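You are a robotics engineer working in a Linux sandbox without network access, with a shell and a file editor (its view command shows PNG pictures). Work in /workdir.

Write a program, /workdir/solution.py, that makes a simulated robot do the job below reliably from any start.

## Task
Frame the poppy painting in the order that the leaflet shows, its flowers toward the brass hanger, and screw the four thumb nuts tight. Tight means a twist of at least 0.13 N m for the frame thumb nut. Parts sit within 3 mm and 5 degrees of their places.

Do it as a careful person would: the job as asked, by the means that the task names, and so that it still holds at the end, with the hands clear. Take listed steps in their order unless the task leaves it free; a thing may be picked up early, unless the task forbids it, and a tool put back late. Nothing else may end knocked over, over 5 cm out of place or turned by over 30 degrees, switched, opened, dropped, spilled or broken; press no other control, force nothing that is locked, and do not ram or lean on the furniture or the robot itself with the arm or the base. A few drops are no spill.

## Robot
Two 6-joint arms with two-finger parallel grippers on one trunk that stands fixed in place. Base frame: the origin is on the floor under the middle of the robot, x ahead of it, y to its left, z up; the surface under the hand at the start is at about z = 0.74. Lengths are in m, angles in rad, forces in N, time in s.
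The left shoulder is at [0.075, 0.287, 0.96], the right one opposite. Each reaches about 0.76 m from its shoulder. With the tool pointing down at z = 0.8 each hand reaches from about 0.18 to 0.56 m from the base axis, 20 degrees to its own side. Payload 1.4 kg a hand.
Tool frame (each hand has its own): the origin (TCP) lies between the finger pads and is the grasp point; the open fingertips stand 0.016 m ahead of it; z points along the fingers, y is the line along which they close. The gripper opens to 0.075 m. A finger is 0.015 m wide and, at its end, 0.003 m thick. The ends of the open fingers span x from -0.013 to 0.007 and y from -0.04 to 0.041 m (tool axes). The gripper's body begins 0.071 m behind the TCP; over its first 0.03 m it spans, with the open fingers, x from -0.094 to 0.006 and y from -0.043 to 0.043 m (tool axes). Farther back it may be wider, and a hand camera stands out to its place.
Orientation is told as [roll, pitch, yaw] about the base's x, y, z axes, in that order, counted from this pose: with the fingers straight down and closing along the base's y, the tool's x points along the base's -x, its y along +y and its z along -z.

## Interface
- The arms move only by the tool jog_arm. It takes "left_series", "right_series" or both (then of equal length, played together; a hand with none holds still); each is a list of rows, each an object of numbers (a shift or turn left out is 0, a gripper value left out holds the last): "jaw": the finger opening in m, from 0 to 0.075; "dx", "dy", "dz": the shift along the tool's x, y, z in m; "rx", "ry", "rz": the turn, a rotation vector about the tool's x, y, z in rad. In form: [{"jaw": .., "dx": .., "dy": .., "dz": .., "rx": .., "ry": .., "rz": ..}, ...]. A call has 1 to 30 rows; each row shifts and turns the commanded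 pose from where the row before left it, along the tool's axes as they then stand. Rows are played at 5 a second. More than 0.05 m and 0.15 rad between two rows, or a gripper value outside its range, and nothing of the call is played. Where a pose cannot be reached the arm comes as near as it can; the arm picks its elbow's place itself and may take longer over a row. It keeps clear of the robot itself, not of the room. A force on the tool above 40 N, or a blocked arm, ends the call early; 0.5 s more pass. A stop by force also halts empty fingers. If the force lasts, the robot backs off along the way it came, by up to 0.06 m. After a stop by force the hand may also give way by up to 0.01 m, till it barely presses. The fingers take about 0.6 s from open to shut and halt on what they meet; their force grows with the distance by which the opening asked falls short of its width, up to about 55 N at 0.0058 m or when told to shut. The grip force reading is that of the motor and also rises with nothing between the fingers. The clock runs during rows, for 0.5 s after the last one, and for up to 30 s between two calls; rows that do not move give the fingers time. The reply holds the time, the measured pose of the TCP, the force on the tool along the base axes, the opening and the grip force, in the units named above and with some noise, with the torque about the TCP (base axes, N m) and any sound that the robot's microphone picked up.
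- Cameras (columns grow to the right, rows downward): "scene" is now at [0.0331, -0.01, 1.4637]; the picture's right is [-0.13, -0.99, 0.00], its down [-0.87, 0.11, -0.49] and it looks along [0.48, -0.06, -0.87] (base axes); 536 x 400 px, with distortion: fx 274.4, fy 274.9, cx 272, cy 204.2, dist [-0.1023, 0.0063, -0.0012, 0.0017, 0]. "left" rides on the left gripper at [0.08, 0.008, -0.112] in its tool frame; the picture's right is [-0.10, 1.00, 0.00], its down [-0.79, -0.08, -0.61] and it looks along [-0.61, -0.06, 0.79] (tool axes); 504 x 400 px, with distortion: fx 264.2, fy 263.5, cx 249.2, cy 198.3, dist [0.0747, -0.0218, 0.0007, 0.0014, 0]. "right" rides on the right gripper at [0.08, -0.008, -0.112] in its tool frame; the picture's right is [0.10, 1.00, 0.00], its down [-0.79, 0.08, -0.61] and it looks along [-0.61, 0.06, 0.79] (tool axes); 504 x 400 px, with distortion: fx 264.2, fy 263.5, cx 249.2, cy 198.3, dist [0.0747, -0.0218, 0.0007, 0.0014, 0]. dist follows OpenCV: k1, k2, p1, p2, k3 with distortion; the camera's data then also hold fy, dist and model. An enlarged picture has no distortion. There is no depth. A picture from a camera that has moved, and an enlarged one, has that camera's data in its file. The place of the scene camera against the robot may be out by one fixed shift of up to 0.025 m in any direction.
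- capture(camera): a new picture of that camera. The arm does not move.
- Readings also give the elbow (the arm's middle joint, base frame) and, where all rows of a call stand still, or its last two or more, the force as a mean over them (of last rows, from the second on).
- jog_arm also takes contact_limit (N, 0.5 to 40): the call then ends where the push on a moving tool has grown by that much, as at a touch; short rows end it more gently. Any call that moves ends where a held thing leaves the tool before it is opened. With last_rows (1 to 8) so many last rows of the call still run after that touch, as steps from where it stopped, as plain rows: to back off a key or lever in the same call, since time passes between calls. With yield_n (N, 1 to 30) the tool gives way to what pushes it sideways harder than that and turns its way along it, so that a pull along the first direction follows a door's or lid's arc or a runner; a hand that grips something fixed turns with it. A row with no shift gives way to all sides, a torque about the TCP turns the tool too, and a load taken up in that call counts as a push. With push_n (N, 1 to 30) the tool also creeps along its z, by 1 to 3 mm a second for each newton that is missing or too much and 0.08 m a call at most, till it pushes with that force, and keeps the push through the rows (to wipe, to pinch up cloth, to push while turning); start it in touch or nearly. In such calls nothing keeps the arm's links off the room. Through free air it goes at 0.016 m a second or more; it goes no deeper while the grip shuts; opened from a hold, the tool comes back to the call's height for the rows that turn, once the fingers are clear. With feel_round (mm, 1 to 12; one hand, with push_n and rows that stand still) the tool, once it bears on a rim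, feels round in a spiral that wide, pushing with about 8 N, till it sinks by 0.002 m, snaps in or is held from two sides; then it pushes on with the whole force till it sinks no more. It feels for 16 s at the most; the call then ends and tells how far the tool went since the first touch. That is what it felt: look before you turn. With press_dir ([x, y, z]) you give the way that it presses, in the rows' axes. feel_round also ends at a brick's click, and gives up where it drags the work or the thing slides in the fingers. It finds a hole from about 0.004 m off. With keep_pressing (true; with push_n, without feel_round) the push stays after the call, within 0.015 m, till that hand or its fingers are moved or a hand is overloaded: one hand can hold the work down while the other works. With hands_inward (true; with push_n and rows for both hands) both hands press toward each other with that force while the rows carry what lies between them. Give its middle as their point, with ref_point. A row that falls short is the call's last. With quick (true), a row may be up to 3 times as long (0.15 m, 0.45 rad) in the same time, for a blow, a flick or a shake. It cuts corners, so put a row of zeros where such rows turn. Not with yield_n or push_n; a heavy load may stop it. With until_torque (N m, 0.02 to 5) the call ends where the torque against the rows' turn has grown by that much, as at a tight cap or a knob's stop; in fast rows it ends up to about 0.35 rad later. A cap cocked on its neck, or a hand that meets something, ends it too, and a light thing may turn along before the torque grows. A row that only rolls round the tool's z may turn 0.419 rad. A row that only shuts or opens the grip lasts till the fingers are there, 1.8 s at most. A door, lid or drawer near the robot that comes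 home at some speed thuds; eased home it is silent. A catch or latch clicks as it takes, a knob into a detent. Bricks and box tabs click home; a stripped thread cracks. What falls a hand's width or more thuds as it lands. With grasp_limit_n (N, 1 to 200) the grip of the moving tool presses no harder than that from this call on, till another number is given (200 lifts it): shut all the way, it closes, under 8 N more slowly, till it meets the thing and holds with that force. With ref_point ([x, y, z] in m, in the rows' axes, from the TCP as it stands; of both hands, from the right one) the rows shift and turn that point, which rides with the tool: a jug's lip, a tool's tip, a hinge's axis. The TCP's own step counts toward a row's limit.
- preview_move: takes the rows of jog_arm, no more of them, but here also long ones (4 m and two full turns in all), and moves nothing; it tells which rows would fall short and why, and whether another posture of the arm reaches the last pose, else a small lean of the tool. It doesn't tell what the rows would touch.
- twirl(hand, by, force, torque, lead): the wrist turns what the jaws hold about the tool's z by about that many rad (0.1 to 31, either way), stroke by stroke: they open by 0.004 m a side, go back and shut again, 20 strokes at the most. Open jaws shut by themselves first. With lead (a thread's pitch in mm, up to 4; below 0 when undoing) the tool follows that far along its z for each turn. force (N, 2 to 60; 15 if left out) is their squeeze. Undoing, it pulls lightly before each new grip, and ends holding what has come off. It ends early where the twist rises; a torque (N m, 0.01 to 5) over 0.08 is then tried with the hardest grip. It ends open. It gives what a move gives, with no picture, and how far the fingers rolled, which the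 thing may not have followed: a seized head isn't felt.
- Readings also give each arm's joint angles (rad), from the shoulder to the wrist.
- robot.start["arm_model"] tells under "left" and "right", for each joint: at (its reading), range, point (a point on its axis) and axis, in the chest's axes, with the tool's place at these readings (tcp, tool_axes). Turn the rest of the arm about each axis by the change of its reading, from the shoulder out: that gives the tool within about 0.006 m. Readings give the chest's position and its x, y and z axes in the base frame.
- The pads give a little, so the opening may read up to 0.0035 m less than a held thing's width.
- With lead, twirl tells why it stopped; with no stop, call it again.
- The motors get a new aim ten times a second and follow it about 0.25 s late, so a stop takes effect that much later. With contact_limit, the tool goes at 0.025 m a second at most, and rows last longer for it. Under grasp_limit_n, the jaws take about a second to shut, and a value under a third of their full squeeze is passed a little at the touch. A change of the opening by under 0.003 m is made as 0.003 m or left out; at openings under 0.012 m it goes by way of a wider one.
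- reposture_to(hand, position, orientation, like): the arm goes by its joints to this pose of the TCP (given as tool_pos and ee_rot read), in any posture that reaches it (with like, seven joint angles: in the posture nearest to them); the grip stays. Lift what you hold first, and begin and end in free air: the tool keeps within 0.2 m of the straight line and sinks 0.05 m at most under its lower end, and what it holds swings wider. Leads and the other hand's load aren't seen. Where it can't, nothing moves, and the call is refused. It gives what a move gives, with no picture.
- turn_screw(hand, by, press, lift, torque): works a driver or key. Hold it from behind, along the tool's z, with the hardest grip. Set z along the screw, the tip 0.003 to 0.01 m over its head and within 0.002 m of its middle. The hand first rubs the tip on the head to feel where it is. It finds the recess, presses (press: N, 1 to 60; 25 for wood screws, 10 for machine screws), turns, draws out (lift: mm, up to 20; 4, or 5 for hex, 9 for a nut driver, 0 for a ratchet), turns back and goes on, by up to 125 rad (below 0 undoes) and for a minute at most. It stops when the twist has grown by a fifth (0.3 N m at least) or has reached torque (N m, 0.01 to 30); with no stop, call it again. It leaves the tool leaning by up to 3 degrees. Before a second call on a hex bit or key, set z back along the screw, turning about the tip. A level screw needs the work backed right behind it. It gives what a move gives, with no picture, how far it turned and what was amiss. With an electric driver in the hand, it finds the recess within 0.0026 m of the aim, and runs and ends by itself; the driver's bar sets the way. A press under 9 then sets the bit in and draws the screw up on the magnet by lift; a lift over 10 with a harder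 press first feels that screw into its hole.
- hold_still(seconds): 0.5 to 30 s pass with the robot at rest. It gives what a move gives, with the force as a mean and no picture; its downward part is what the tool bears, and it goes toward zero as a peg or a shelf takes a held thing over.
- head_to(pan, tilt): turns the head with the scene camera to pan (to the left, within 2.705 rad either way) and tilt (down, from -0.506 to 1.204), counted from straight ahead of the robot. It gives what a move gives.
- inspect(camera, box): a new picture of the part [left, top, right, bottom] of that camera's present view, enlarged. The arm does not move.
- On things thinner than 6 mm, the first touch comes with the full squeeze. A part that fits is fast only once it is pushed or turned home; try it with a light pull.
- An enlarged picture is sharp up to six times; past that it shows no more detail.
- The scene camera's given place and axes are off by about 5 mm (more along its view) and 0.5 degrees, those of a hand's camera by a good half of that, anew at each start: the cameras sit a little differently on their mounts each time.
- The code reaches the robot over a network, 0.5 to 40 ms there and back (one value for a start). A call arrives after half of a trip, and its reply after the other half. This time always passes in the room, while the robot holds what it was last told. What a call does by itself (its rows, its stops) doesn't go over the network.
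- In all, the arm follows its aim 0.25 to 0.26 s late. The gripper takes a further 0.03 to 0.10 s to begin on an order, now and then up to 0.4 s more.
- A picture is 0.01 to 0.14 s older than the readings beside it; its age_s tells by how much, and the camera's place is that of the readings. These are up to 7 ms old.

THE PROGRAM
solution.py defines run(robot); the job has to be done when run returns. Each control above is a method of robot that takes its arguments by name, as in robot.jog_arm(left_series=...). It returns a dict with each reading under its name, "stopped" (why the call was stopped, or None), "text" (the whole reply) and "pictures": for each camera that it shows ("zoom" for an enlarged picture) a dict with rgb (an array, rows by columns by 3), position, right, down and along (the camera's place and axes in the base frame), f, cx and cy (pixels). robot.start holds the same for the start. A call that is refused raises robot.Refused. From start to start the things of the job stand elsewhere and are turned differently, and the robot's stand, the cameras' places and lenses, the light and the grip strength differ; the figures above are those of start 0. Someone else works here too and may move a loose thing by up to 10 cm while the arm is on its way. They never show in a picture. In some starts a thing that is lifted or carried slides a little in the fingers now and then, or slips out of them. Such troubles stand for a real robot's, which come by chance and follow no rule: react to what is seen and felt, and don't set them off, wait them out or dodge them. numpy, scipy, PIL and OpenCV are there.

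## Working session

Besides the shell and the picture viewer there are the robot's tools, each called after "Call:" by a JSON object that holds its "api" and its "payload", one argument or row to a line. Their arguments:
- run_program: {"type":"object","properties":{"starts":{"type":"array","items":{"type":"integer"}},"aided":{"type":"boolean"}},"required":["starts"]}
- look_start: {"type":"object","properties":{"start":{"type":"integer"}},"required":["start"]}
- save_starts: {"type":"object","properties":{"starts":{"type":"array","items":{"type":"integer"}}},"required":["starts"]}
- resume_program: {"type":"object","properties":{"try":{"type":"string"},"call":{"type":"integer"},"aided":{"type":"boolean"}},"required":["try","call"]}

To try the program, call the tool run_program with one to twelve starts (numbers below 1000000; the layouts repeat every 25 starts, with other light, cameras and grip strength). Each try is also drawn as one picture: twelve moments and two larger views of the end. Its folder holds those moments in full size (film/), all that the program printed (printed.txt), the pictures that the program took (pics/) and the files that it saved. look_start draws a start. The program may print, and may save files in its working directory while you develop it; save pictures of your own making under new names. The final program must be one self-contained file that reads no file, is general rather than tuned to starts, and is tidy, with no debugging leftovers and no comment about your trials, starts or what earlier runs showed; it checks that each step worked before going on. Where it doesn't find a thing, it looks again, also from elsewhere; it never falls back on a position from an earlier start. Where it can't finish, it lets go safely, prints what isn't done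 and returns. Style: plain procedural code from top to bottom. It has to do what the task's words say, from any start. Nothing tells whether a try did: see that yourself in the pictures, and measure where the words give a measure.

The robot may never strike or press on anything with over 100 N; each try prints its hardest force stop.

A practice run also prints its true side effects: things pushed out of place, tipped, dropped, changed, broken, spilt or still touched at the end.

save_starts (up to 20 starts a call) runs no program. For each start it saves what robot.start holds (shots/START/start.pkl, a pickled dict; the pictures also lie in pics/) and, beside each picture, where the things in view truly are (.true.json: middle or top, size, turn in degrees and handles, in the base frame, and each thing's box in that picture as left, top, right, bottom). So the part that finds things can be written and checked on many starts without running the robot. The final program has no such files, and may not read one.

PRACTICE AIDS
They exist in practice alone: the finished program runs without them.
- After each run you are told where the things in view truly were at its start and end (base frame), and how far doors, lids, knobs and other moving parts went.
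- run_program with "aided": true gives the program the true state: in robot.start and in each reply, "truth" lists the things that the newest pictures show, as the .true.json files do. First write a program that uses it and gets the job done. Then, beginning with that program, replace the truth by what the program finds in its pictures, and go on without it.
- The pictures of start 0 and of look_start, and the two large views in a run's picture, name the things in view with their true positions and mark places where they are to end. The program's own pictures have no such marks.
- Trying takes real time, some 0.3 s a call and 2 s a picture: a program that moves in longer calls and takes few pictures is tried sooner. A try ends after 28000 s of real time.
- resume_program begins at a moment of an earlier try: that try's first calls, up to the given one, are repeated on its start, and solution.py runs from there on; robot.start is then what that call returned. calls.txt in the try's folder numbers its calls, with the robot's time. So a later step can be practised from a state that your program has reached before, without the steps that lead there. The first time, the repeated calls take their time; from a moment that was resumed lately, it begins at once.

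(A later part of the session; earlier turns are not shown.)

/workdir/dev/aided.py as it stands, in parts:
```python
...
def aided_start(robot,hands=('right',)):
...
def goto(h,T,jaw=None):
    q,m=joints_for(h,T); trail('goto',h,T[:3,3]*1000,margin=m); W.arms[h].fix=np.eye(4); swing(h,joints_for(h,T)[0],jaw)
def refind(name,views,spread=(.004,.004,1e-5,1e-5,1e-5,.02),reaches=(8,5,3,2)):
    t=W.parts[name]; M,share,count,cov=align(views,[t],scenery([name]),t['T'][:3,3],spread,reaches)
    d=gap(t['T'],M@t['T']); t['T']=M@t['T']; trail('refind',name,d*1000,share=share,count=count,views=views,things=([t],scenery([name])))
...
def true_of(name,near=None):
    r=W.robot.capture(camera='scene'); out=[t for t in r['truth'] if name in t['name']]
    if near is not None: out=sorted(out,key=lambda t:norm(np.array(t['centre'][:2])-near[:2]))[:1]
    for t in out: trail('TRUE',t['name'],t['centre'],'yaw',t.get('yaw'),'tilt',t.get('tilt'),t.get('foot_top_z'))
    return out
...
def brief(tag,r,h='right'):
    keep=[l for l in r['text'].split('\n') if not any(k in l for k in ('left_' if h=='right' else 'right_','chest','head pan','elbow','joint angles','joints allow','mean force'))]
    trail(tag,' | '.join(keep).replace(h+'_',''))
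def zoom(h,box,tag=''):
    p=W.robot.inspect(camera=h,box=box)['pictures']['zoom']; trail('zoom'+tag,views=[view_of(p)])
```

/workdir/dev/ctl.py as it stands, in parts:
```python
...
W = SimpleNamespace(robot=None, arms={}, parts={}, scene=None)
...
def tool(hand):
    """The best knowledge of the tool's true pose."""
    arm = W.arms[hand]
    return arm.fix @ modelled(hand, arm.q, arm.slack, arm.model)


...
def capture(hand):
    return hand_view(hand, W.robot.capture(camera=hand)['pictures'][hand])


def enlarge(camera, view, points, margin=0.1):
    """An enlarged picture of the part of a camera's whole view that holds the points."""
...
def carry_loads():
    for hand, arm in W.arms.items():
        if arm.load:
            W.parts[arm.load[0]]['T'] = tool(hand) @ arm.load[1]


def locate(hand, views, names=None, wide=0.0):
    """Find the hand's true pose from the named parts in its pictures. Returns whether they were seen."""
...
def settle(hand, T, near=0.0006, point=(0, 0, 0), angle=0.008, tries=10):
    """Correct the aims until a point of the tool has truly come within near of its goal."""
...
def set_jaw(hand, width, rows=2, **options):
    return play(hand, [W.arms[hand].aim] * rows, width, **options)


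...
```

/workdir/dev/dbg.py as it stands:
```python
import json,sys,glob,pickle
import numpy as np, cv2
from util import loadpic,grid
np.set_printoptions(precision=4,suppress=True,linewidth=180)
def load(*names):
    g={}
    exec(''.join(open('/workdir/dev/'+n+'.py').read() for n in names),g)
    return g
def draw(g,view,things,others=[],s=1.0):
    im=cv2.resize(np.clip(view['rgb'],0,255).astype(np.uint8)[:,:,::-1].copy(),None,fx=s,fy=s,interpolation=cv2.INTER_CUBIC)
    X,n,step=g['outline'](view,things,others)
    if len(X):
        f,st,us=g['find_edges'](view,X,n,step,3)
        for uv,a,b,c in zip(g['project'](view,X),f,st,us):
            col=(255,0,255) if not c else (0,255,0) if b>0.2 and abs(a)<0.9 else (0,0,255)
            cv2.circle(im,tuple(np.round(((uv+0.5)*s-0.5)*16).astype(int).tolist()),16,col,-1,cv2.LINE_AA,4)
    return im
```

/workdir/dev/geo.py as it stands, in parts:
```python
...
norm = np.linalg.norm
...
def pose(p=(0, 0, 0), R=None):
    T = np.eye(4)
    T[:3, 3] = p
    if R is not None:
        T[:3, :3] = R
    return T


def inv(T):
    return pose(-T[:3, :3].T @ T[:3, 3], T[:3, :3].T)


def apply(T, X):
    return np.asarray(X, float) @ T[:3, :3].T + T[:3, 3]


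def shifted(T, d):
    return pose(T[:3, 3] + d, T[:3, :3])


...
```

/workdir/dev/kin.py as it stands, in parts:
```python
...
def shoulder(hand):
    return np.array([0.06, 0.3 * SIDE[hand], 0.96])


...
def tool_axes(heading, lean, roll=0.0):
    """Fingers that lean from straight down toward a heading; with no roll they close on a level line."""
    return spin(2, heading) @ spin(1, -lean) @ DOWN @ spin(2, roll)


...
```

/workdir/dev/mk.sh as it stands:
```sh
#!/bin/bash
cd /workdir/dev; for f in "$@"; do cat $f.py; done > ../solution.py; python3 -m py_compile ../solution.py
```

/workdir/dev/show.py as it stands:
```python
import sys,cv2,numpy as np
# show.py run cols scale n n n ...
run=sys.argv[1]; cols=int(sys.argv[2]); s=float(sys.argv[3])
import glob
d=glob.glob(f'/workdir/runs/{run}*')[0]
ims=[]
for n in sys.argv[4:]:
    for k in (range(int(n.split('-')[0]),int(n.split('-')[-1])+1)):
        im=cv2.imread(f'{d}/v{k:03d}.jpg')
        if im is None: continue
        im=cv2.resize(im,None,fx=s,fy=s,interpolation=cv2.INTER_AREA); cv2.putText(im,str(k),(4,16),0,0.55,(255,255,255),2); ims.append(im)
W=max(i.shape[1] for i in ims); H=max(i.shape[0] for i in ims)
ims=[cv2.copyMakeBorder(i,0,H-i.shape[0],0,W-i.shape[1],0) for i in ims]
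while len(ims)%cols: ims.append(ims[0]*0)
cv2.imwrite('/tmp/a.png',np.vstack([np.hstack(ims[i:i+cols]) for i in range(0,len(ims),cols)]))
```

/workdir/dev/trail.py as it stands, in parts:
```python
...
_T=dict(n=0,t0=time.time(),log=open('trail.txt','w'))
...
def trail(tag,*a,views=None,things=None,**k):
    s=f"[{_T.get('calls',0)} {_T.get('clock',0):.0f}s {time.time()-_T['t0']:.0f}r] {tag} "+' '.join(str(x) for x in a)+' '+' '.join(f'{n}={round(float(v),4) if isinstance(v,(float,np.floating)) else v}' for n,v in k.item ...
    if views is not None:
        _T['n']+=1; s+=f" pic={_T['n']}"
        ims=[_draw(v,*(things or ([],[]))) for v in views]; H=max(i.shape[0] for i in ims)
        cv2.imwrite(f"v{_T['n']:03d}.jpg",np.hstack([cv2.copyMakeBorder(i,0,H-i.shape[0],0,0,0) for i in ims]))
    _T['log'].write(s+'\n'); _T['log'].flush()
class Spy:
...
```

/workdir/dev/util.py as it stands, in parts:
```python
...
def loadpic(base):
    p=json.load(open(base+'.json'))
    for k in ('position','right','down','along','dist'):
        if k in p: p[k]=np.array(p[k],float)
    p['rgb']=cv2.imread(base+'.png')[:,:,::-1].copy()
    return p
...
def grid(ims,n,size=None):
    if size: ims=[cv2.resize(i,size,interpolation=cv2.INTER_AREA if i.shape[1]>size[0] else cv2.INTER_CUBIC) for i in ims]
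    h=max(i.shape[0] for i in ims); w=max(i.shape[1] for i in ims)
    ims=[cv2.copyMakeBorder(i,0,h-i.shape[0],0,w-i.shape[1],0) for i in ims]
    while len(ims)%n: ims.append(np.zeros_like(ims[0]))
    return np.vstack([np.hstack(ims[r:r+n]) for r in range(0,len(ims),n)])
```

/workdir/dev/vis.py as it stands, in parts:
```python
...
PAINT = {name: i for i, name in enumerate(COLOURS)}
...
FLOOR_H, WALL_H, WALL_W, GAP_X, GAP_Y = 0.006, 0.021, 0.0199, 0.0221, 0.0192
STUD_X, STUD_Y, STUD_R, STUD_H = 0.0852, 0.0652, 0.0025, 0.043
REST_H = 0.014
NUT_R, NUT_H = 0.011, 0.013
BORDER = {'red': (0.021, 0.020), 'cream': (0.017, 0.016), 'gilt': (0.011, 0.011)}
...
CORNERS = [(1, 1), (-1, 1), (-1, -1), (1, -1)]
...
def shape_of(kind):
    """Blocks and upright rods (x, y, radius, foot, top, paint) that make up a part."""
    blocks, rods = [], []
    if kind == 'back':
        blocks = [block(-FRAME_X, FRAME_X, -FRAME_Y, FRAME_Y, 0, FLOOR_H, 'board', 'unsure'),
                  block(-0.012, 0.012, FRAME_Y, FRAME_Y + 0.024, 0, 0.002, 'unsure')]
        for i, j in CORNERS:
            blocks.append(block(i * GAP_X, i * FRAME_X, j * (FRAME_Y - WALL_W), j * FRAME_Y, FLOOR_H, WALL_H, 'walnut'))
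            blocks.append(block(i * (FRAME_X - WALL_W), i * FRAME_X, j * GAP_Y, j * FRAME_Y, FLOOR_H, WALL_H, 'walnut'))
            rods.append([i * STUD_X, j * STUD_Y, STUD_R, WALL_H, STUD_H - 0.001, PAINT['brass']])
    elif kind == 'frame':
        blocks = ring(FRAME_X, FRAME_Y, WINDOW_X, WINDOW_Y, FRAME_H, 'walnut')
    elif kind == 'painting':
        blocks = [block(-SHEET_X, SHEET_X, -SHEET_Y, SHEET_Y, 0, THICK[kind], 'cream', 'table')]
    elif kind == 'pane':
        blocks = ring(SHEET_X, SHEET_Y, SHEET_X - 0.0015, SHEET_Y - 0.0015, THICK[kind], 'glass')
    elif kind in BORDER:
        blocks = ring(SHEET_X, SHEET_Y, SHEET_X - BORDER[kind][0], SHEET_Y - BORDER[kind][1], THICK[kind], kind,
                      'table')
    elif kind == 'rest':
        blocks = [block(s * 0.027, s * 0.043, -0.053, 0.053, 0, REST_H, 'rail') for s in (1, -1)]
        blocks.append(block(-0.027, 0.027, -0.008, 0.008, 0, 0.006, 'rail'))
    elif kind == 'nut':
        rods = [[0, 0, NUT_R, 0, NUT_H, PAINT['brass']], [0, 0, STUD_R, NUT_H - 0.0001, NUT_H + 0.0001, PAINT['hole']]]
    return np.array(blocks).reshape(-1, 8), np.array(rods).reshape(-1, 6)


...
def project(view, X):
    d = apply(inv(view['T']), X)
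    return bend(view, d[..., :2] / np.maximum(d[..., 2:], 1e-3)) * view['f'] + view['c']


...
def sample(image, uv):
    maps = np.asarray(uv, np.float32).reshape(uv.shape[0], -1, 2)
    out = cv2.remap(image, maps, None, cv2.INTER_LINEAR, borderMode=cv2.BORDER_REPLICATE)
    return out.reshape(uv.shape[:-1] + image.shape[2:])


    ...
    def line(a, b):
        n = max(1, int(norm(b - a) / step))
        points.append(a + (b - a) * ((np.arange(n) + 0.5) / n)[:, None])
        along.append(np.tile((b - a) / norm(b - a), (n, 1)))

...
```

View /tmp/a.png

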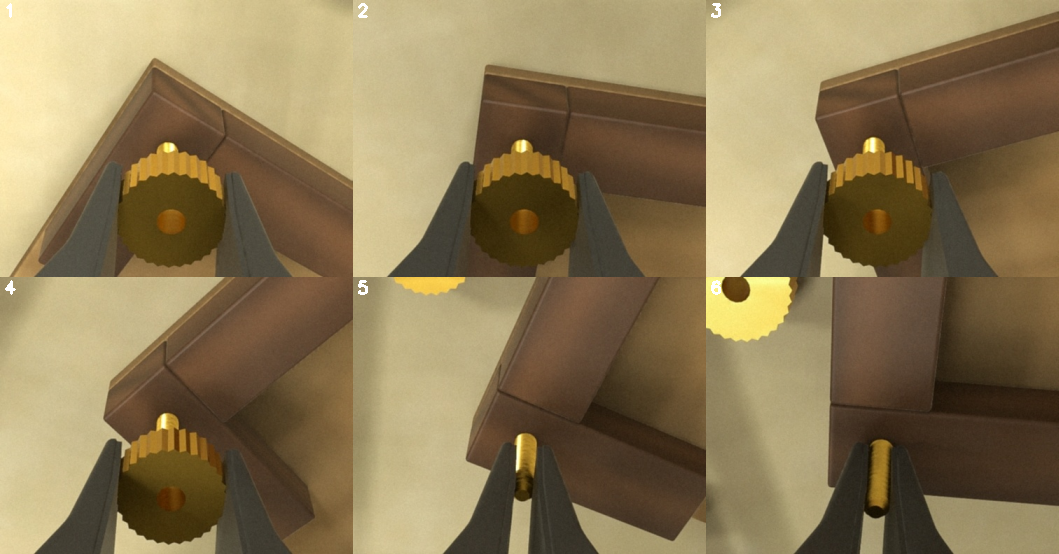

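```bash
cd /workdir; ls runs/010_start24/pics | head -80 | tr '\n' ' '; cat dev/util.py; cat runs/010_start24/pics/0{22,23}*.json 2>/dev/null | head -40; python3 - <<'E'
import json,glob
t=json.load(open(glob.glob('/workdir/shots/24/pics/*scene.true.json')[0]))
for x in (t if isinstance(t,list) else t['things']):
    if 'nut' in x['name'] or 'back' in x['name']: print(x)
E
```

```text
000_left.json 000_left.png 000_right.json 000_right.png 000_scene.json 000_scene.png 003_scene.json 003_scene.png 004_zoom.json 004_zoom.png 005_zoom.json 005_zoom.png 009_right.json 009_right.png 012_right.json 012_right.png 016_right.json 016_right.png 020_right.json 020_right.png 022_right.json 022_right.png 026_right.json 026_right.png 027_zoom.json 027_zoom.png 036_right.json 036_right.png 037_zoom.json 037_zoom.png 040_right.json 040_right.png 045_right.json 045_right.png 052_right.json 052_right.png 056_right.json 056_right.png 057_zoom.json 057_zoom.png 058_scene.json 058_scene.png 059_scene.json 059_scene.png 061_scene.json 061_scene.png 063_scene.json 063_scene.png 065_scene.json 065_scene.png 066_right.json 066_right.png 067_zoom.json 067_zoom.png 070_scene.json 070_scene.png 071_scene.json 071_scene.png 072_right.json 072_right.png 073_zoom.json 073_zoom.png 076_scene.json 076_scene.png 077_scene.json 077_scene.png 078_right.json 078_right.png 079_zoom.json 079_zoom.png 082_scene.json 082_scene.png 083_scene.json 083_scene.png 084_right.json 084_right.png 085_zoom.json 085_zoom.png 088_scene.json 088_scene.png import json, pickle, numpy as np, cv2
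def loadpic(base):
    p=json.load(open(base+'.json'))
    for k in ('position','right','down','along','dist'):
        if k in p: p[k]=np.array(p[k],float)
    p['rgb']=cv2.imread(base+'.png')[:,:,::-1].copy()
    return p
def proj(p,X):
    X=np.asarray(X,float); d=X-p['position']
    z=d@p['along']; x=d@p['right']/z; y=d@p['down']/z
    if 'dist' in p:
        k1,k2,p1,p2,k3=p['dist']; r=x*x+y*y; s=1+k1*r+k2*r*r+k3*r**3
        x,y=x*s+2*p1*x*y+p2*(r+2*x*x), y*s+p1*(r+2*y*y)+2*p2*x*y
    return np.stack([p['cx']+p['f']*x,p['cy']+p.get('fy',p['f'])*y],-1)
def ray(p,uv):
    uv=np.asarray(uv,float)
    x=(uv[...,0]-p['cx'])/p['f']; y=(uv[...,1]-p['cy'])/p.get('fy',p['f'])
    if 'dist' in p:
        k1,k2,p1,p2,k3=p['dist']; x0,y0=x,y
        for _ in range(12):
            r=x*x+y*y; s=1+k1*r+k2*r*r+k3*r**3
            x,y=(x0-2*p1*x*y-p2*(r+2*x*x))/s,(y0-p1*(r+2*y*y)-2*p2*x*y)/s
    return x[...,None]*p['right']+y[...,None]*p['down']+p['along']
def onz(p,uv,z):
    d=ray(p,uv); return p['position']+d*((z-p['position'][2])/d[...,2])[...,None]
def grid(ims,n,size=None):
    if size: ims=[cv2.resize(i,size,interpolation=cv2.INTER_AREA if i.shape[1]>size[0] else cv2.INTER_CUBIC) for i in ims]
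    h=max(i.shape[0] for i in ims); w=max(i.shape[1] for i in ims)
    ims=[cv2.copyMakeBorder(i,0,h-i.shape[0],0,w-i.shape[1],0) for i in ims]
    while len(ims)%n: ims.append(np.zeros_like(ims[0]))
    return np.vstack([np.hstack(ims[r:r+n]) for r in range(0,len(ims),n)])
{"position": [0.3567, -0.4026, 0.9246], "right": [-0.0459, 0.999, -0.0037], "down": [0.7603, 0.0374, 0.6484], "along": [0.6479, 0.0269, -0.7612], "f": 264.2, "cx": 249.2, "cy": 198.3, "fy": 263.5, "dist": [0.0747, -0.0218, 0.0007, 0.0014, 0], "model": "radial", "age_s": 0.016}{'name': 'frame back', 'centre': [0.494, -0.022, 0.763], 'size': [0.192, 0.176, 0.045], 'yaw': -89.0, 'tilt': 0, 'foot_top_z': [0.74, 0.785], 'box': [230, 149, 306, 206]}
{'name': 'walnut frame', 'centre': [0.537, 0.26, 0.746], 'size': [0.192, 0.152, 0.012], 'yaw': -59.0, 'tilt': 0, 'foot_top_z': [0.74, 0.752], 'box': [125, 133, 209, 205]}
{'name': 'frame thumb nut', 'centre': [0.57, -0.169, 0.746], 'size': [0.022, 0.022, 0.013], 'yaw': 73.0, 'tilt': 0, 'foot_top_z': [0.74, 0.753], 'box': [313, 146, 321, 154]}
{'name': 'frame thumb nut', 'centre': [0.525, -0.398, 0.746], 'size': [0.022, 0.022, 0.013], 'yaw': 31.0, 'tilt': 0, 'foot_top_z': [0.74, 0.753], 'box': [393, 155, 402, 163]}
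{'name': 'frame thumb nut', 'centre': [0.633, -0.003, 0.746], 'size': [0.022, 0.022, 0.013], 'yaw': -169.0, 'tilt': 0, 'foot_top_z': [0.74, 0.753], 'box': [254, 131, 261, 139]}
{'name': 'frame thumb nut', 'centre': [0.441, -0.397, 0.746], 'size': [0.022, 0.022, 0.013], 'yaw': -45.0, 'tilt': 0, 'foot_top_z': [0.74, 0.753], 'box': [400, 180, 410, 189]}
```

```bash
cd /workdir; head -3 runs/011_start24/calls.txt; tail -3 runs/011_start24/calls.txt; cd dev; cat > /tmp/t.py <<'E'
import sys; sys.path.insert(0,'/workdir/dev')
from dbg import *
ims=[]
for f,box in (('010_start24/pics/037_zoom',(120,90,380,340)),('010_start24/pics/057_zoom',(140,110,400,360)),('010_start24/pics/079_zoom',(110,0,370,250)),('011_start24/pics/'+sorted(__import__('os').listdir('/workdir/runs/011_start24/pics'))[-1][:-4],(120,130,380,380))):
    p=loadpic('/workdir/runs/'+f); print(f,p['f'])
    im=p['rgb'][box[1]:box[3],box[0]:box[2],::-1]
    ims.append(cv2.resize(np.clip(255*(im/255.)**0.7,0,255).astype(np.uint8),None,fx=2.2,fy=2.2,interpolation=cv2.INTER_CUBIC))
cv2.imwrite('/tmp/a.png',grid(ims,2))
E
python3 /tmp/t.py
```

```text
1 1.6 s jog_arm
2 4.3 s jog_arm
3 4.3 s capture
83 152.6 s capture
84 152.6 s capture
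85 152.6 s inspect
010_start24/pics/037_zoom 1188.4
010_start24/pics/057_zoom 867.7
010_start24/pics/079_zoom 1077.9
011_start24/pics/098_zoom 1050.5
```

View /tmp/a.png

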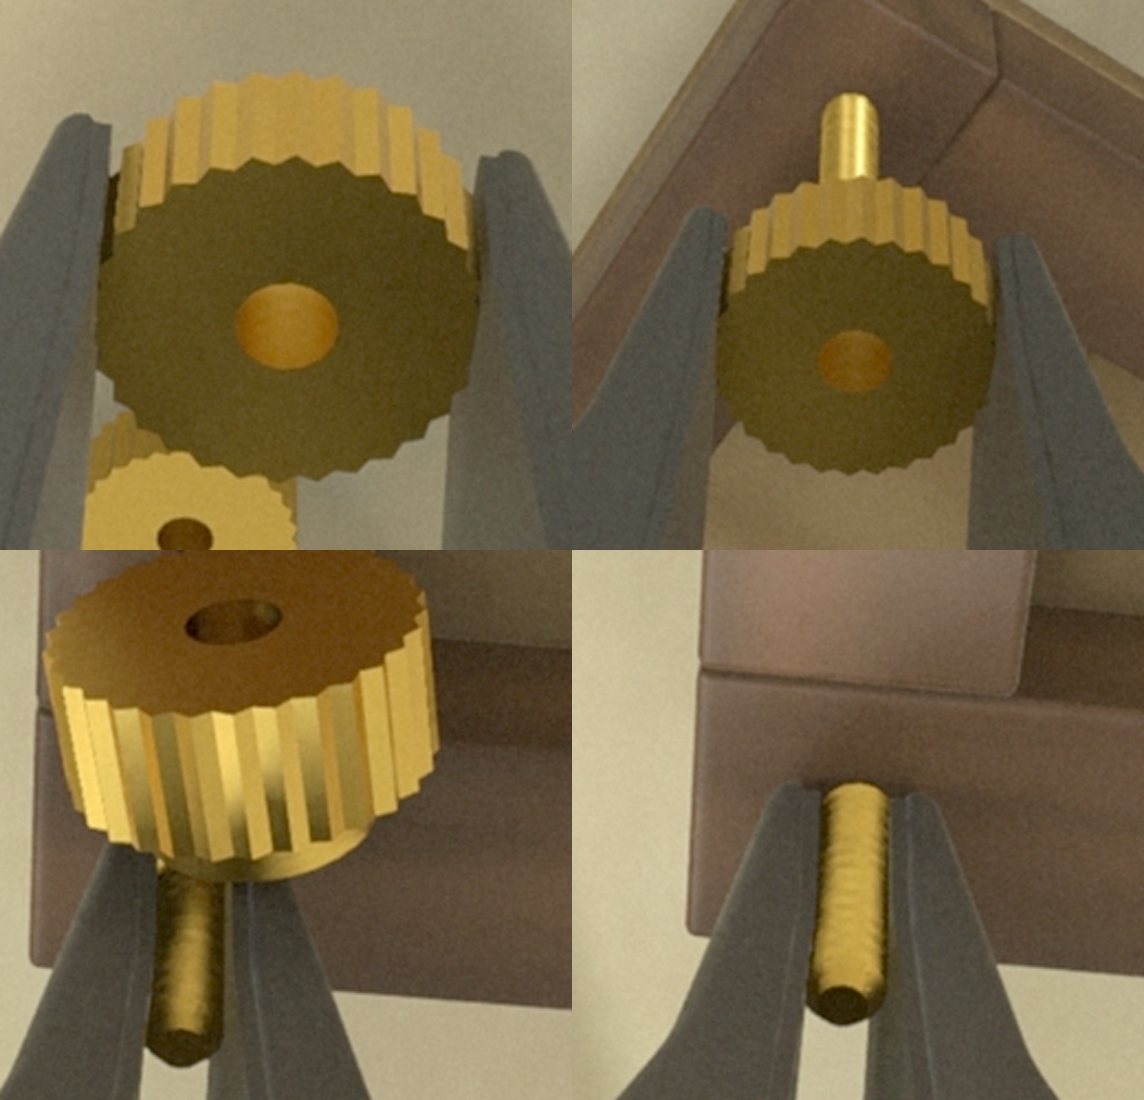

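```bash
cd /workdir/dev; python3 - <<'E'
s=open('vis.py').read()
s=s.replace("STUD_X, STUD_Y, STUD_R, STUD_H = 0.0852, 0.0652, 0.0025, 0.043","STUD_X, STUD_Y, STUD_R, STUD_H = 0.0852, 0.0652, 0.0025, 0.045")
s=s.replace("NUT_R, NUT_H = 0.011, 0.013","NUT_R, NUT_H, COLLAR_H, HOLE_R = 0.0107, 0.013, 0.003, 0.0029")
s=s.replace("WALL_H, STUD_H - 0.001, PAINT['brass']])","WALL_H, STUD_H - 0.0018, PAINT['brass']])")
s=s.replace("rods = [[0, 0, NUT_R, 0, NUT_H, PAINT['brass']], [0, 0, STUD_R, NUT_H - 0.0001, NUT_H + 0.0001, PAINT['hole']]]","rods = [[0, 0, NUT_R, COLLAR_H, NUT_H, PAINT['brass']], [0, 0, 0.0075, 0, COLLAR_H, PAINT['unsure']]]")
s+='''

def find_disc(view, T, radius, reach):
    """The middle of a disc that differs from what lies round it, sought in the level plane of T, and its contrast."""
    step, half = radius / 14, int((reach + 1.5 * radius) / radius * 14)
    a, b = np.meshgrid(*[np.arange(-half, half + 1) * step] * 2)
    image = np.log(sample(view['rgb'], project(view, apply(T, np.stack([a, b, 0 * a], -1)))) + 6)
    i, j = np.meshgrid(*[np.arange(-18, 19)] * 2)
    r, sector = np.hypot(i, j) - 14, (np.arctan2(j, i) % (2 * np.pi) / (np.pi / 4)).astype(int)
    band = -r * np.exp(-r * r / 3.0)
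    steps = []
    for k in range(8):
        inside, outside = np.maximum(band, 0) * (sector == k), np.maximum(-band, 0) * (sector == k)
        steps.append(norm(cv2.filter2D(image, -1, inside / inside.sum() - outside / outside.sum()), axis=2))
    score = np.sqrt(steps).mean(0) ** 2 * (np.hypot(a, b) <= reach)
    peak = np.maximum(score - 0.85 * score.max(), 0)
    k = np.unravel_index(score.argmax(), score.shape)
    peak *= np.hypot(a - a[k], b - b[k]) < 4 * step
    return apply(T, [(peak * a).sum() / peak.sum(), (peak * b).sum() / peak.sum(), 0]), score.max()
'''
open('vis.py','w').write(s)
s=open('trail.py').read()
s+='''
def mark(tag):
    d={k:v for k,v in vars(W).items() if k!='robot'}
    pickle.dump((d,_T.get('calls',0)),open(f"mark_{tag}.pkl",'wb')); trail('MARK',tag,'call',_T.get('calls',0))
def unmark(robot,run,tag):
    import glob
    d,_T['calls']=pickle.load(open(glob.glob(f'/workdir/runs/{run}*/mark_{tag}.pkl')[0],'rb')); vars(W).update(d); W.robot=Spy(robot); return W.robot
'''
open('trail.py','w').write(s)
E
cat > exp8.py <<'E'
def held_nut(h):
    a=W.arms[h]; n=a.load[0]; v=capture(h); carry_loads(); T=W.parts[n]['T']
    z=enlarge(h,v,apply(T,[[.016,.016,0],[-.016,-.016,0],[.016,-.016,0.013],[-.016,.016,0.013]]),0)
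    c,sc=find_disc(z,T@pose([0,0,NUT_H]),HOLE_R,0.005); d=c-apply(T,[0,0,NUT_H])
    a.load=(n,inv(tool(h))@shifted(T,d)); carry_loads(); trail('held',d*1000,a.load[1][:3,3]*1000,score=sc,views=[v,z],things=([W.parts[n]],[]))
    return v,z
def run(robot):
    aided_start(robot); h='right'; a=W.arms[h]; robot=W.robot
    nuts=[n for n in W.parts if n.startswith('nut')]
    n=min(nuts,key=lambda n:norm(W.parts[n]['T'][:2,3]-shoulder(h)[:2])); p=W.parts[n]['T'][:3,3].copy(); trail('nut',n,p*1000)
    R=tool_axes(0,0)
    goto(h,pose(p+[0,0,0.075],R),0.05); v=capture(h); locate(h,[v]); 
    line(h,pose(p+[0,0,0.04],R),0.01); 
    v=capture(h); z=enlarge(h,v,p+np.array([[.03,.03,0],[-.03,-.03,0]])); refind(n,[v,z]); p=W.parts[n]['T'][:3,3].copy()
    G=pose(p+[0,0,0.0205],R); line(h,G,0.006); settle(h,G,0.001,tries=3)
    set_jaw(h,0.0,4,grasp_limit_n=25)
    a.load=(n,inv(tool(h))@W.parts[n]['T']); trail('load',a.load[1][:3,3]*1000); held_nut(h)
    line(h,shifted(G,[0,0,0.08]),0.02); held_nut(h)
    B=W.parts['back']['T']; studs=[apply(B,[i*STUD_X,j*STUD_Y,STUD_H]) for i,j in CORNERS]
    s=min(studs,key=lambda s:norm(s[:2]-shoulder(h)[:2])); R=tool_axes(0.5,0)
    def over(dz,d=(0,0)): return pose(s+[d[0],d[1],dz]-R@a.load[1][:3,3],R)
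    goto(h,over(0.04)); locate(h,[capture(h)]); line(h,over(0.018),0.01); mark('hover')
    log=[]
    def look(tag):
        v=capture(h); z=enlarge(h,v,s+np.array([[.03,.03,0],[-.03,-.03,0],[0,0,-0.03]]),0); locate(h,[v,z]); 
        off=W.parts[n]['T'][:3,3]-s; t=true_of('nut',s); b=true_of('back') if tag!='hover' else None
        trail('OFF',tag,off*1000,force=a.force); log.append((tag,v,z,tool(h),a.camera,a.load,a.q,t,b)); return off
    look('hover')
    for d in [(0,0),(1,0),(-1,0),(0,1),(0,-1),(0,0)]:
        d=np.array(d)/1000
        line(h,over(0.004,d),0.004); settle(h,over(0.003,d),0.0005,point=a.load[1][:3,3],tries=3); look('hover')
        line(h,over(-0.005,d),0.002); look('down'); mark(f'down{len(log)}')
    pickle.dump((log,W.parts),open('log.pkl','wb'))
E
./mk.sh geo kin vis ctl trail aided exp8
```

```text
(no output)
```

Call:
{"api": "run_program", "payload": {
  "starts": [24],
  "aided": true
}}

```text
start 24: the program ran to its end; ended at 75 s after 110 calls; force stops 0; side effects: fr nut3 is still touched; picture: runs/012_start24/film.png
truly, at the start (base frame, m): frame back middle [0.494, -0.022, 0.763], turned -89.0 degrees; poppy painting middle [0.518, -0.281, 0.755], turned -91.0 degrees; red window mount middle [0.325, 0.062, 0.755], turned -88.0 degrees; cream window mount middle [0.33, -0.32, 0.755], turned -94.0 degrees; gilt slip middle [0.303, -0.121, 0.755], turned -76.0 degrees; acrylic pane middle [0.278, 0.232, 0.755], turned -88.0 degrees; walnut frame middle [0.537, 0.26, 0.746], turned -59.0 degrees; frame thumb nut middle [0.57, -0.169, 0.746], turned 73.0 degrees; frame thumb nut middle [0.525, -0.398, 0.746], turned 31.0 degrees; frame thumb nut middle [0.633, -0.003, 0.746], turned -169.0 degrees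; frame thumb nut middle [0.441, -0.397, 0.746], turned -45.0 degrees; sheet rest middle [0.33, -0.32, 0.747], turned -94.0 degrees; sheet rest middle [0.278, 0.232, 0.747], turned -88.0 degrees; sheet rest middle [0.303, -0.121, 0.747], turned -76.0 degrees; sheet rest middle [0.518, -0.281, 0.747], turned -91.0 degrees; sheet rest middle [0.325, 0.062, 0.747], turned -88.0 degrees
truly, at the end (base frame, m): frame back middle [0.494, -0.022, 0.763], turned -88.0 degrees; poppy painting middle [0.518, -0.281, 0.755], turned -91.0 degrees; red window mount middle [0.325, 0.062, 0.755], turned -88.0 degrees; cream window mount middle [0.33, -0.32, 0.755], turned -94.0 degrees; gilt slip middle [0.303, -0.121, 0.755], turned -76.0 degrees; acrylic pane middle [0.278, 0.232, 0.755], turned -88.0 degrees; walnut frame middle [0.537, 0.26, 0.746], turned -59.0 degrees; frame thumb nut middle [0.57, -0.169, 0.746], turned 73.0 degrees; frame thumb nut middle [0.633, -0.003, 0.746], turned -169.0 degrees; frame thumb nut middle [0.422, -0.108, 0.793], turned -17.0 degrees; sheet rest middle [0.303, -0.121, 0.747], turned -76.0 degrees; sheet rest middle [0.325, 0.062, 0.747], turned -88.0 degrees; sheet rest middle [0.518, -0.281, 0.747], turned -91.0 degrees; sheet rest middle [0.33, -0.32, 0.747], turned -94.0 degrees; sheet rest middle [0.278, 0.232, 0.747], turned -88.0 degrees; framing leaflet middle [0.772, -0.014, 0.873], turned -92.0 degrees
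truly, parts that move: white box inner wall turns from 90 (shut) to 0 (open) degrees: -0 at the start, -0 to -0 on the way, -0 at the end; white box wall top turns from 90 (shut) to 0 (open) degrees: -0 at the start, -0 to -0 on the way, -0 at the end; white box right front ear turns from 90 (shut) to 0 (open) degrees: -0 at the start, -0 to -0 on the way, -0 at the end
```

```bash
cd /workdir; tail -n +7 runs/012_start24/trail.txt | cut -c1-200 | sed 's/frame thumb //; s/right //' ; python3 dev/show.py 012 2 0.75 7 8 10 12 14 16
```

```text
[17 23s 20r] nut nut3 [ 441. -397.  740.] 
[17 23s 20r] goto [ 441. -397.  815.] margin=0.5947
[19 27s 22r] locate share=0.9417 count=199 off=[-0.37  0.59  2.7   2.93 -2.03 -3.4 ] pic=5
[22 29s 24r] refind nut3 [ 0.99 -0.78 -0.   -0.    0.   -0.  ] share=0.6974 count=136 pic=6
[26 33s 26r] settle tries=3 miss=[-1.12 -0.23 -0.55 -4.63  4.89 -2.26]
[27 35s 28r] load [ 1.97  0.52 22.17] 
[29 35s 29r] held [ 0.41 -0.31 -0.  ] [ 1.56  0.2  22.17] score=0.6359 pic=7
[32 37s 31r] held [ 0.02  0.02 -0.  ] [ 1.53  0.22 22.17] score=0.8746 pic=8
[32 37s 31r] goto [ 421.61 -108.52  847.17] margin=0.478
[34 40s 34r] locate share=0.6303 count=214 off=[ 0.67  1.14  3.12  3.34 -6.78  3.65] pic=9
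[35 41s 35r] MARK hover call 35 
[37 41s 36r] locate share=0.6572 count=283 off=[ 0.3  -2.12 -0.76  1.43 -3.38 -1.86] pic=10
[38 41s 37r] TRUE nut [0.419, -0.11, 0.811] yaw -17.0 tilt 0 [0.805, 0.818] 
[38 41s 37r] OFF hover [ 0.07 -0.76 17.65] force=[-3.  -0.8  1.3]
[42 45s 40r] settle tries=3 miss=[-0.12 -0.27  0.65  5.65  5.04 -1.57]
[44 45s 41r] locate share=0.5641 count=224 off=[-0.91  1.4   0.35 -3.64  6.97 -0.25] pic=11
[45 45s 42r] TRUE nut [0.418, -0.109, 0.795] yaw -17.0 tilt 1 [0.788, 0.802] 
[45 45s 42r] OFF hover [-0.83  1.46  2.71] force=[ 2.2  1.1 -0.9]
[48 47s 45r] locate share=0.5487 count=199 off=[-0.07  0.84  0.57 -0.05 -1.16 -2.68] pic=12
[49 47s 46r] TRUE nut [0.419, -0.109, 0.789] yaw -17.0 tilt 1 [0.782, 0.796] 
[50 47s 46r] TRUE frame back [0.494, -0.022, 0.763] yaw -89.0 tilt 0 [0.74, 0.785] 
[50 47s 46r] OFF down [ 0.21  1.42 -3.54] force=[-0.6  2.1  0.3]
[50 47s 46r] MARK down3 call 50 
[54 51s 50r] settle tries=3 miss=[ 1.7   1.29 -0.08  3.97 -4.67 -0.75]
[56 51s 51r] locate share=0.6568 count=252 off=[ 1.13 -1.91 -2.75  4.61 -5.05  4.36] pic=13
[57 51s 52r] TRUE nut [0.419, -0.113, 0.795] yaw -16.0 tilt 1 [0.788, 0.802] 
[57 51s 52r] OFF hover [ 0.43 -3.19  0.33] force=[-1.  -0.1 -1.3]
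[60 52s 54r] locate share=0.6817 count=268 off=[-0.64  0.17  0.73 -0.5  -3.54 -0.52] pic=14
[61 52s 55r] TRUE nut [0.42, -0.109, 0.793] yaw -16.0 tilt 1 [0.786, 0.8] 
[62 52s 55r] TRUE frame back [0.494, -0.022, 0.763] yaw -88.0 tilt 0 [0.74, 0.785] 
[62 52s 55r] OFF down [ 1.25  0.32 -1.4 ] force=[-7.1 -4.2  0.5]
[62 52s 55r] MARK down5 call 62 
[66 56s 59r] settle tries=3 miss=[-1.   -1.33 -1.95 11.98 10.   -3.49]
[68 56s 60r] locate share=0.6675 count=266 off=[-0.14  0.12 -0.42  3.06  5.24  1.21] pic=15
[69 56s 61r] TRUE nut [0.419, -0.108, 0.799] yaw -16.0 tilt 2 [0.792, 0.806] 
[69 56s 61r] OFF hover [-0.03  1.24  4.53] force=[-0.9 -2.1 -0.3]
[72 58s 63r] locate share=0.6359 count=242 off=[ 0.44 -0.26  0.52 -1.91 -0.35 -1.63] pic=16
[73 58s 64r] TRUE nut [0.418, -0.111, 0.792] yaw -17.0 tilt 1 [0.786, 0.799] 
[74 58s 64r] TRUE frame back [0.494, -0.022, 0.763] yaw -88.0 tilt 0 [0.74, 0.785] 
[74 58s 64r] OFF down [-0.37 -1.54 -2.08] force=[ 1.  -0.1  1.3]
[74 58s 64r] MARK down7 call 74 
[78 62s 67r] settle tries=3 miss=[ 0.77 -0.24  0.53 -5.77 -1.68  4.51]
[80 62s 68r] locate share=0.6562 count=255 off=[ 0.08 -0.22 -1.08 -1.21 -2.91  0.8 ] pic=17
[81 62s 69r] TRUE nut [0.418, -0.108, 0.796] yaw -17.0 tilt 1 [0.789, 0.803] 
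[81 62s 69r] OFF hover [-0.66  1.13  1.38] force=[ 0.6  0.2 -0.6]
[84 64s 72r] locate share=0.6344 count=240 off=[-0.17  0.06  1.18 -0.65  3.73 -0.71] pic=18
[85 64s 72r] TRUE nut [0.419, -0.108, 0.792] yaw -17.0 tilt 1 [0.786, 0.799] 
[86 64s 73r] TRUE frame back [0.494, -0.022, 0.763] yaw -88.0 tilt 0 [0.74, 0.785] 
[86 64s 73r] OFF down [ 0.34  1.83 -1.94] force=[-2.  -1.4  0.8]
[86 64s 73r] MARK down9 call 86 
[90 67s 76r] settle tries=3 miss=[-1.02  0.   -1.52 -9.37 10.14 -0.8 ]
[92 67s 77r] locate share=0.6735 count=266 off=[-0.33 -0.15 -1.28 -0.84 -0.16 -0.69] pic=19
[93 67s 78r] TRUE nut [0.42, -0.11, 0.798] yaw -17.0 tilt 0 [0.791, 0.804] 
[93 67s 78r] OFF hover [ 0.93 -0.96  3.22] force=[ 4.6  2.2 -1.3]
[96 69s 80r] locate share=0.6022 count=224 off=[ 0.81  0.31  1.69 -3.73 13.32 -1.34] pic=20
[97 69s 81r] TRUE nut [0.418, -0.11, 0.793] yaw -17.0 tilt 1 [0.786, 0.799] 
[98 69s 81r] TRUE frame back [0.494, -0.022, 0.763] yaw -88.0 tilt 0 [0.74, 0.785] 
[98 69s 81r] OFF down [-0.08 -0.95 -1.34] force=[-1.1 -0.7  1. ]
[98 69s 81r] MARK down11 call 98 
[102 73s 85r] settle tries=3 miss=[ 0.14 -0.2  -1.   -3.73 13.42 -0.19]
[104 73s 86r] locate share=0.6719 count=260 off=[ -0.87   0.33  -0.88   7.32 -14.     2.51] pic=21
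[105 73s 87r] TRUE nut [0.418, -0.109, 0.798] yaw -16.0 tilt 1 [0.791, 0.804] 
[105 73s 87r] OFF hover [-0.4   0.77  3.09] force=[-2.  -1.6  0.2]
[108 75s 89r] locate share=0.6959 count=273 off=[ 0.25  0.12 -0.01 -0.98 -6.86 -0.9 ] pic=22
[109 75s 90r] TRUE nut [0.422, -0.108, 0.793] yaw -17.0 tilt 1 [0.787, 0.8] 
[110 75s 90r] TRUE frame back [0.494, -0.022, 0.763] yaw -88.0 tilt 0 [0.74, 0.785] 
[110 75s 90r] OFF down [ 3.26  2.01 -1.26] force=[-4.  -1.9 -0.2]
[110 75s 90r] MARK down13 call 110 
```

View /tmp/a.png

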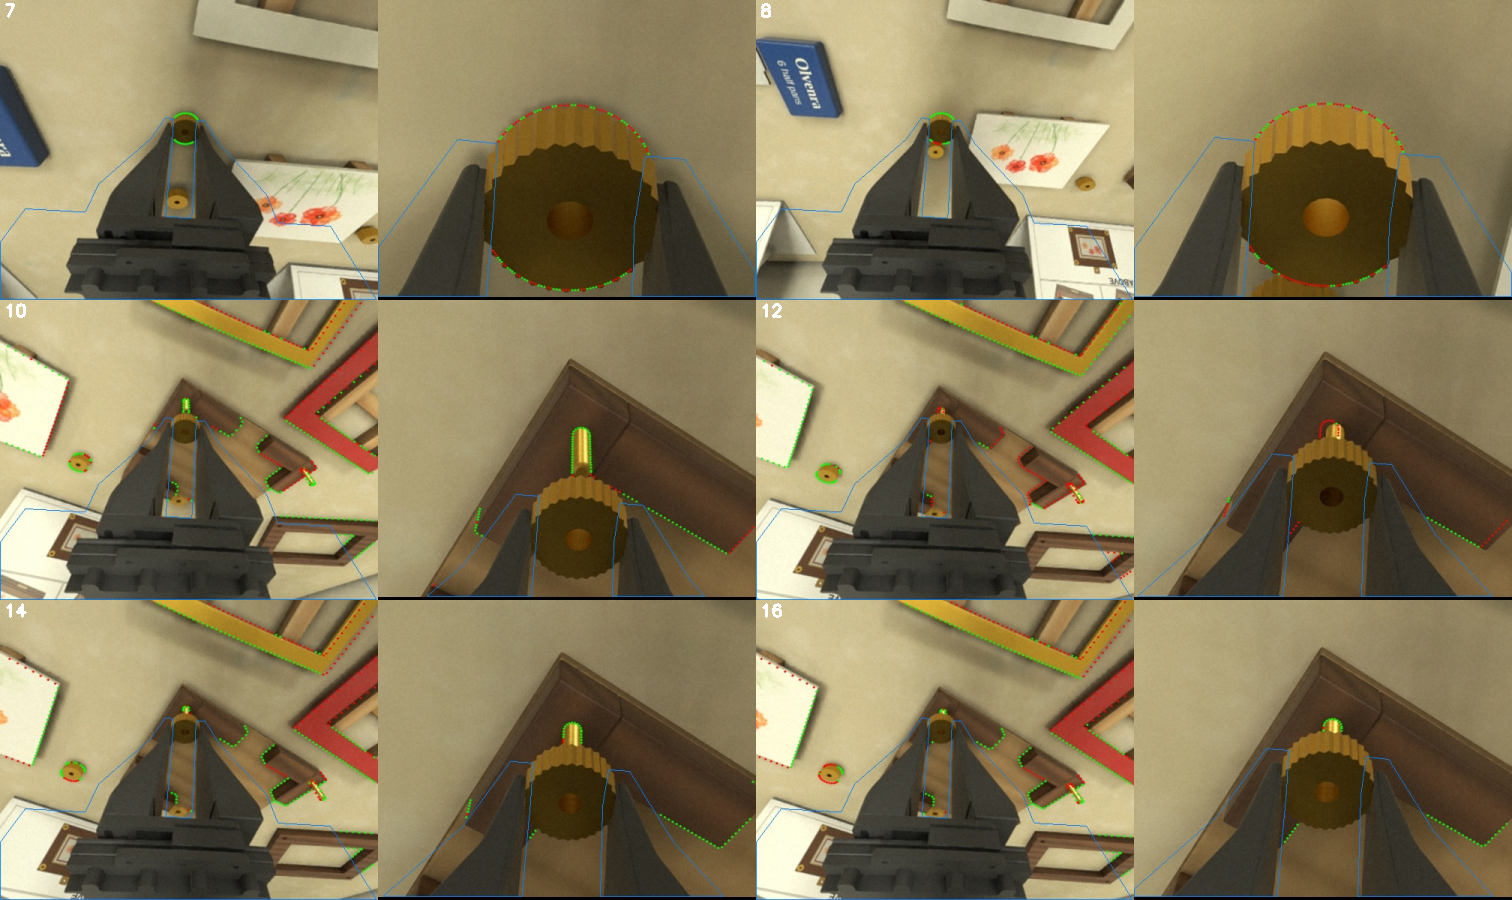

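```bash
cd /workdir/dev; cat > exp7.py <<'E'
def run(robot):
    robot=unmark(robot,'012','down3'); h='right'; s=np.array([0.418,-0.108]); box=[185,105,311,205]
    brief('push',robot.jog_arm(right_series=[{}]*8,push_n=3)); true_of('nut',s); zoom(h,box)
    for k in range(2):
        brief('turn',robot.jog_arm(right_series=[{'rz':0.15}]*5,push_n=3)); true_of('nut',s); true_of('back'); zoom(h,box)
    for k in range(4):
        brief('twirl',robot.twirl(hand=h,by=6.0,lead=1.0,torque=0.2)); true_of('nut',s); true_of('back'); zoom(h,box)
E
./mk.sh geo kin vis ctl trail aided exp7
```

```text
(no output)
```

Call:
{"api": "resume_program", "payload": {
  "try": "012_start24",
  "call": 50,
  "aided": true
}}

```text
start 24: the program ran to its end; ended at 101 s after 27 calls; force stops 0; side effects: none; picture: runs/013_start24/film.png
truly, at the start (base frame, m): frame back middle [0.494, -0.022, 0.763], turned -89.0 degrees; poppy painting middle [0.518, -0.281, 0.755], turned -91.0 degrees; red window mount middle [0.325, 0.062, 0.755], turned -88.0 degrees; cream window mount middle [0.33, -0.32, 0.755], turned -94.0 degrees; gilt slip middle [0.303, -0.121, 0.755], turned -76.0 degrees; acrylic pane middle [0.278, 0.232, 0.755], turned -88.0 degrees; walnut frame middle [0.537, 0.26, 0.746], turned -59.0 degrees; frame thumb nut middle [0.57, -0.169, 0.746], turned 73.0 degrees; frame thumb nut middle [0.525, -0.398, 0.746], turned 31.0 degrees; frame thumb nut middle [0.633, -0.003, 0.746], turned -169.0 degrees; frame thumb nut middle [0.441, -0.397, 0.746], turned -45.0 degrees; sheet rest middle [0.33, -0.32, 0.747], turned -94.0 degrees; sheet rest middle [0.278, 0.232, 0.747], turned -88.0 degrees; sheet rest middle [0.303, -0.121, 0.747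], turned -76.0 degrees; sheet rest middle [0.518, -0.281, 0.747], turned -91.0 degrees; sheet rest middle [0.325, 0.062, 0.747], turned -88.0 degrees
truly, at the end (base frame, m): frame back middle [0.491, -0.022, 0.763], turned -91.0 degrees; poppy painting middle [0.518, -0.281, 0.755], turned -91.0 degrees; red window mount middle [0.325, 0.062, 0.755], turned -88.0 degrees; cream window mount middle [0.33, -0.32, 0.755], turned -94.0 degrees; gilt slip middle [0.303, -0.121, 0.755], turned -76.0 degrees; acrylic pane middle [0.278, 0.232, 0.755], turned -88.0 degrees; walnut frame middle [0.537, 0.26, 0.746], turned -59.0 degrees; frame thumb nut middle [0.57, -0.169, 0.746], turned 73.0 degrees; frame thumb nut middle [0.525, -0.398, 0.746], turned 31.0 degrees; frame thumb nut middle [0.633, -0.003, 0.746], turned -169.0 degrees; frame thumb nut middle [0.414, -0.106, 0.786], turned -87.0 degrees; sheet rest middle [0.303, -0.121, 0.747], turned -76.0 degrees; sheet rest middle [0.325, 0.062, 0.747], turned -88.0 degrees; sheet rest middle [0.33, -0.32, 0.747], turned -94.0 degrees; sheet rest middle [0.278, 0.232, 0.747], turned -88.0 degrees; framing leaflet middle [0.772, -0.014, 0.873], turned -92.0 degrees
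truly, parts that move: white box inner wall turns from 90 (shut) to 0 (open) degrees: -0 at the start, -0 to -0 on the way, -0 at the end; white box wall top turns from 90 (shut) to 0 (open) degrees: -0 at the start, -0 to -0 on the way, -0 at the end
```

```bash
cd /workdir; cat runs/013_start24/trail.txt | cut -c1-420 | sed 's/frame thumb //; s/right //' ; python3 dev/show.py 013 4 0.7 1-7
```

```text
[51 50s 34r] push clock: 49.5 | tool_pos: [0.4227, -0.102, 0.8007] | ee_rot: [0.007, -0.047, 0.438] | contact_force: [0.3, 1.6, 5.6] | moment: [-0.05, 0.05, 0.0] | gripper_width: 0.0211 | grip_force: 21.3 
[52 50s 34r] TRUE nut [0.42, -0.109, 0.787] yaw -17.0 tilt 0 [0.78, 0.793] 
[53 50s 35r] zoom   pic=1
[54 51s 37r] turn clock: 51.2 | tool_pos: [0.4247, -0.1038, 0.8016] | ee_rot: [0.033, -0.031, -0.288] | contact_force: [7.3, 2.2, 6.9] | moment: [0.06, 0.18, 0.09] | gripper_width: 0.0211 | grip_force: 21.6 
[55 51s 37r] TRUE nut [0.42, -0.109, 0.786] yaw -59.0 tilt 0 [0.78, 0.793] 
[56 51s 37r] TRUE frame back [0.494, -0.022, 0.763] yaw -88.0 tilt 0 [0.74, 0.785] 
[57 51s 38r] zoom   pic=2
[58 53s 40r] turn clock: 52.7 | tool_pos: [0.4242, -0.1061, 0.8023] | ee_rot: [0.04, 0.002, -1.04] | contact_force: [4.5, -0.4, 7.7] | moment: [-0.1, 0.11, 0.12] | gripper_width: 0.0211 | grip_force: 21.3 
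[59 53s 40r] TRUE nut [0.42, -0.109, 0.786] yaw -102.0 tilt 0 [0.78, 0.793] 
[60 53s 40r] TRUE frame back [0.494, -0.022, 0.763] yaw -88.0 tilt 0 [0.74, 0.785] 
[61 53s 41r] zoom   pic=3
[62 82s 63r] twirl clock: 82.1 | tool_pos: [0.4167, -0.1171, 0.7858] | ee_rot: [0.012, 0.005, -1.677] | contact_force: [-1.7, -1.3, 0.4] | moment: [0.09, -0.07, 0.03] | gripper_width: 0.0151 | grip_force: 14.7 | fingers rolled: 0.035 | strokes: 2 | stopped: the grip shut on nothing 
[63 82s 64r] TRUE nut [0.415, -0.108, 0.786] yaw -96.0 tilt 0 [0.78, 0.793] 
[64 82s 64r] TRUE frame back [0.492, -0.023, 0.763] yaw -90.0 tilt 0 [0.74, 0.785] 
[65 82s 65r] zoom   pic=4
[66 96s 74r] twirl clock: 96.4 | tool_pos: [0.4162, -0.1207, 0.782] | ee_rot: [0.009, -0.002, -1.681] | contact_force: [0.5, -0.1, 1.2] | moment: [-0.06, 0.04, 0.03] | gripper_width: 0.0 | grip_force: 32.8 | fingers rolled: 0.0 | strokes: 0 | stopped: the grip shut on nothing 
[67 96s 74r] TRUE nut [0.414, -0.106, 0.786] yaw -87.0 tilt 0 [0.78, 0.793] 
[68 96s 75r] TRUE frame back [0.491, -0.022, 0.763] yaw -91.0 tilt 0 [0.74, 0.785] 
[69 96s 75r] zoom   pic=5
[70 98s 76r] twirl clock: 98.5 | tool_pos: [0.4161, -0.1207, 0.782] | ee_rot: [0.009, -0.002, -1.681] | contact_force: [0.6, 0.4, 0.0] | moment: [-0.01, 0.07, 0.01] | gripper_width: 0.0 | grip_force: 32.8 | fingers rolled: 0.0 | strokes: 0 | stopped: the jaws are shut, and hold nothing 
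[71 98s 76r] TRUE nut [0.414, -0.106, 0.786] yaw -87.0 tilt 0 [0.78, 0.793] 
[72 98s 77r] TRUE frame back [0.491, -0.022, 0.763] yaw -91.0 tilt 0 [0.74, 0.785] 
[73 98s 77r] zoom   pic=6
[74 100s 78r] twirl clock: 100.5 | tool_pos: [0.416, -0.1207, 0.7819] | ee_rot: [0.009, -0.002, -1.681] | contact_force: [0.4, 0.4, 0.5] | moment: [0.01, 0.02, 0.01] | gripper_width: 0.0 | grip_force: 32.6 | fingers rolled: 0.0 | strokes: 0 | stopped: the jaws are shut, and hold nothing 
[75 100s 78r] TRUE nut [0.414, -0.106, 0.786] yaw -87.0 tilt 0 [0.78, 0.793] 
[76 100s 79r] TRUE frame back [0.491, -0.022, 0.763] yaw -91.0 tilt 0 [0.74, 0.785] 
[77 100s 79r] zoom   pic=7
```

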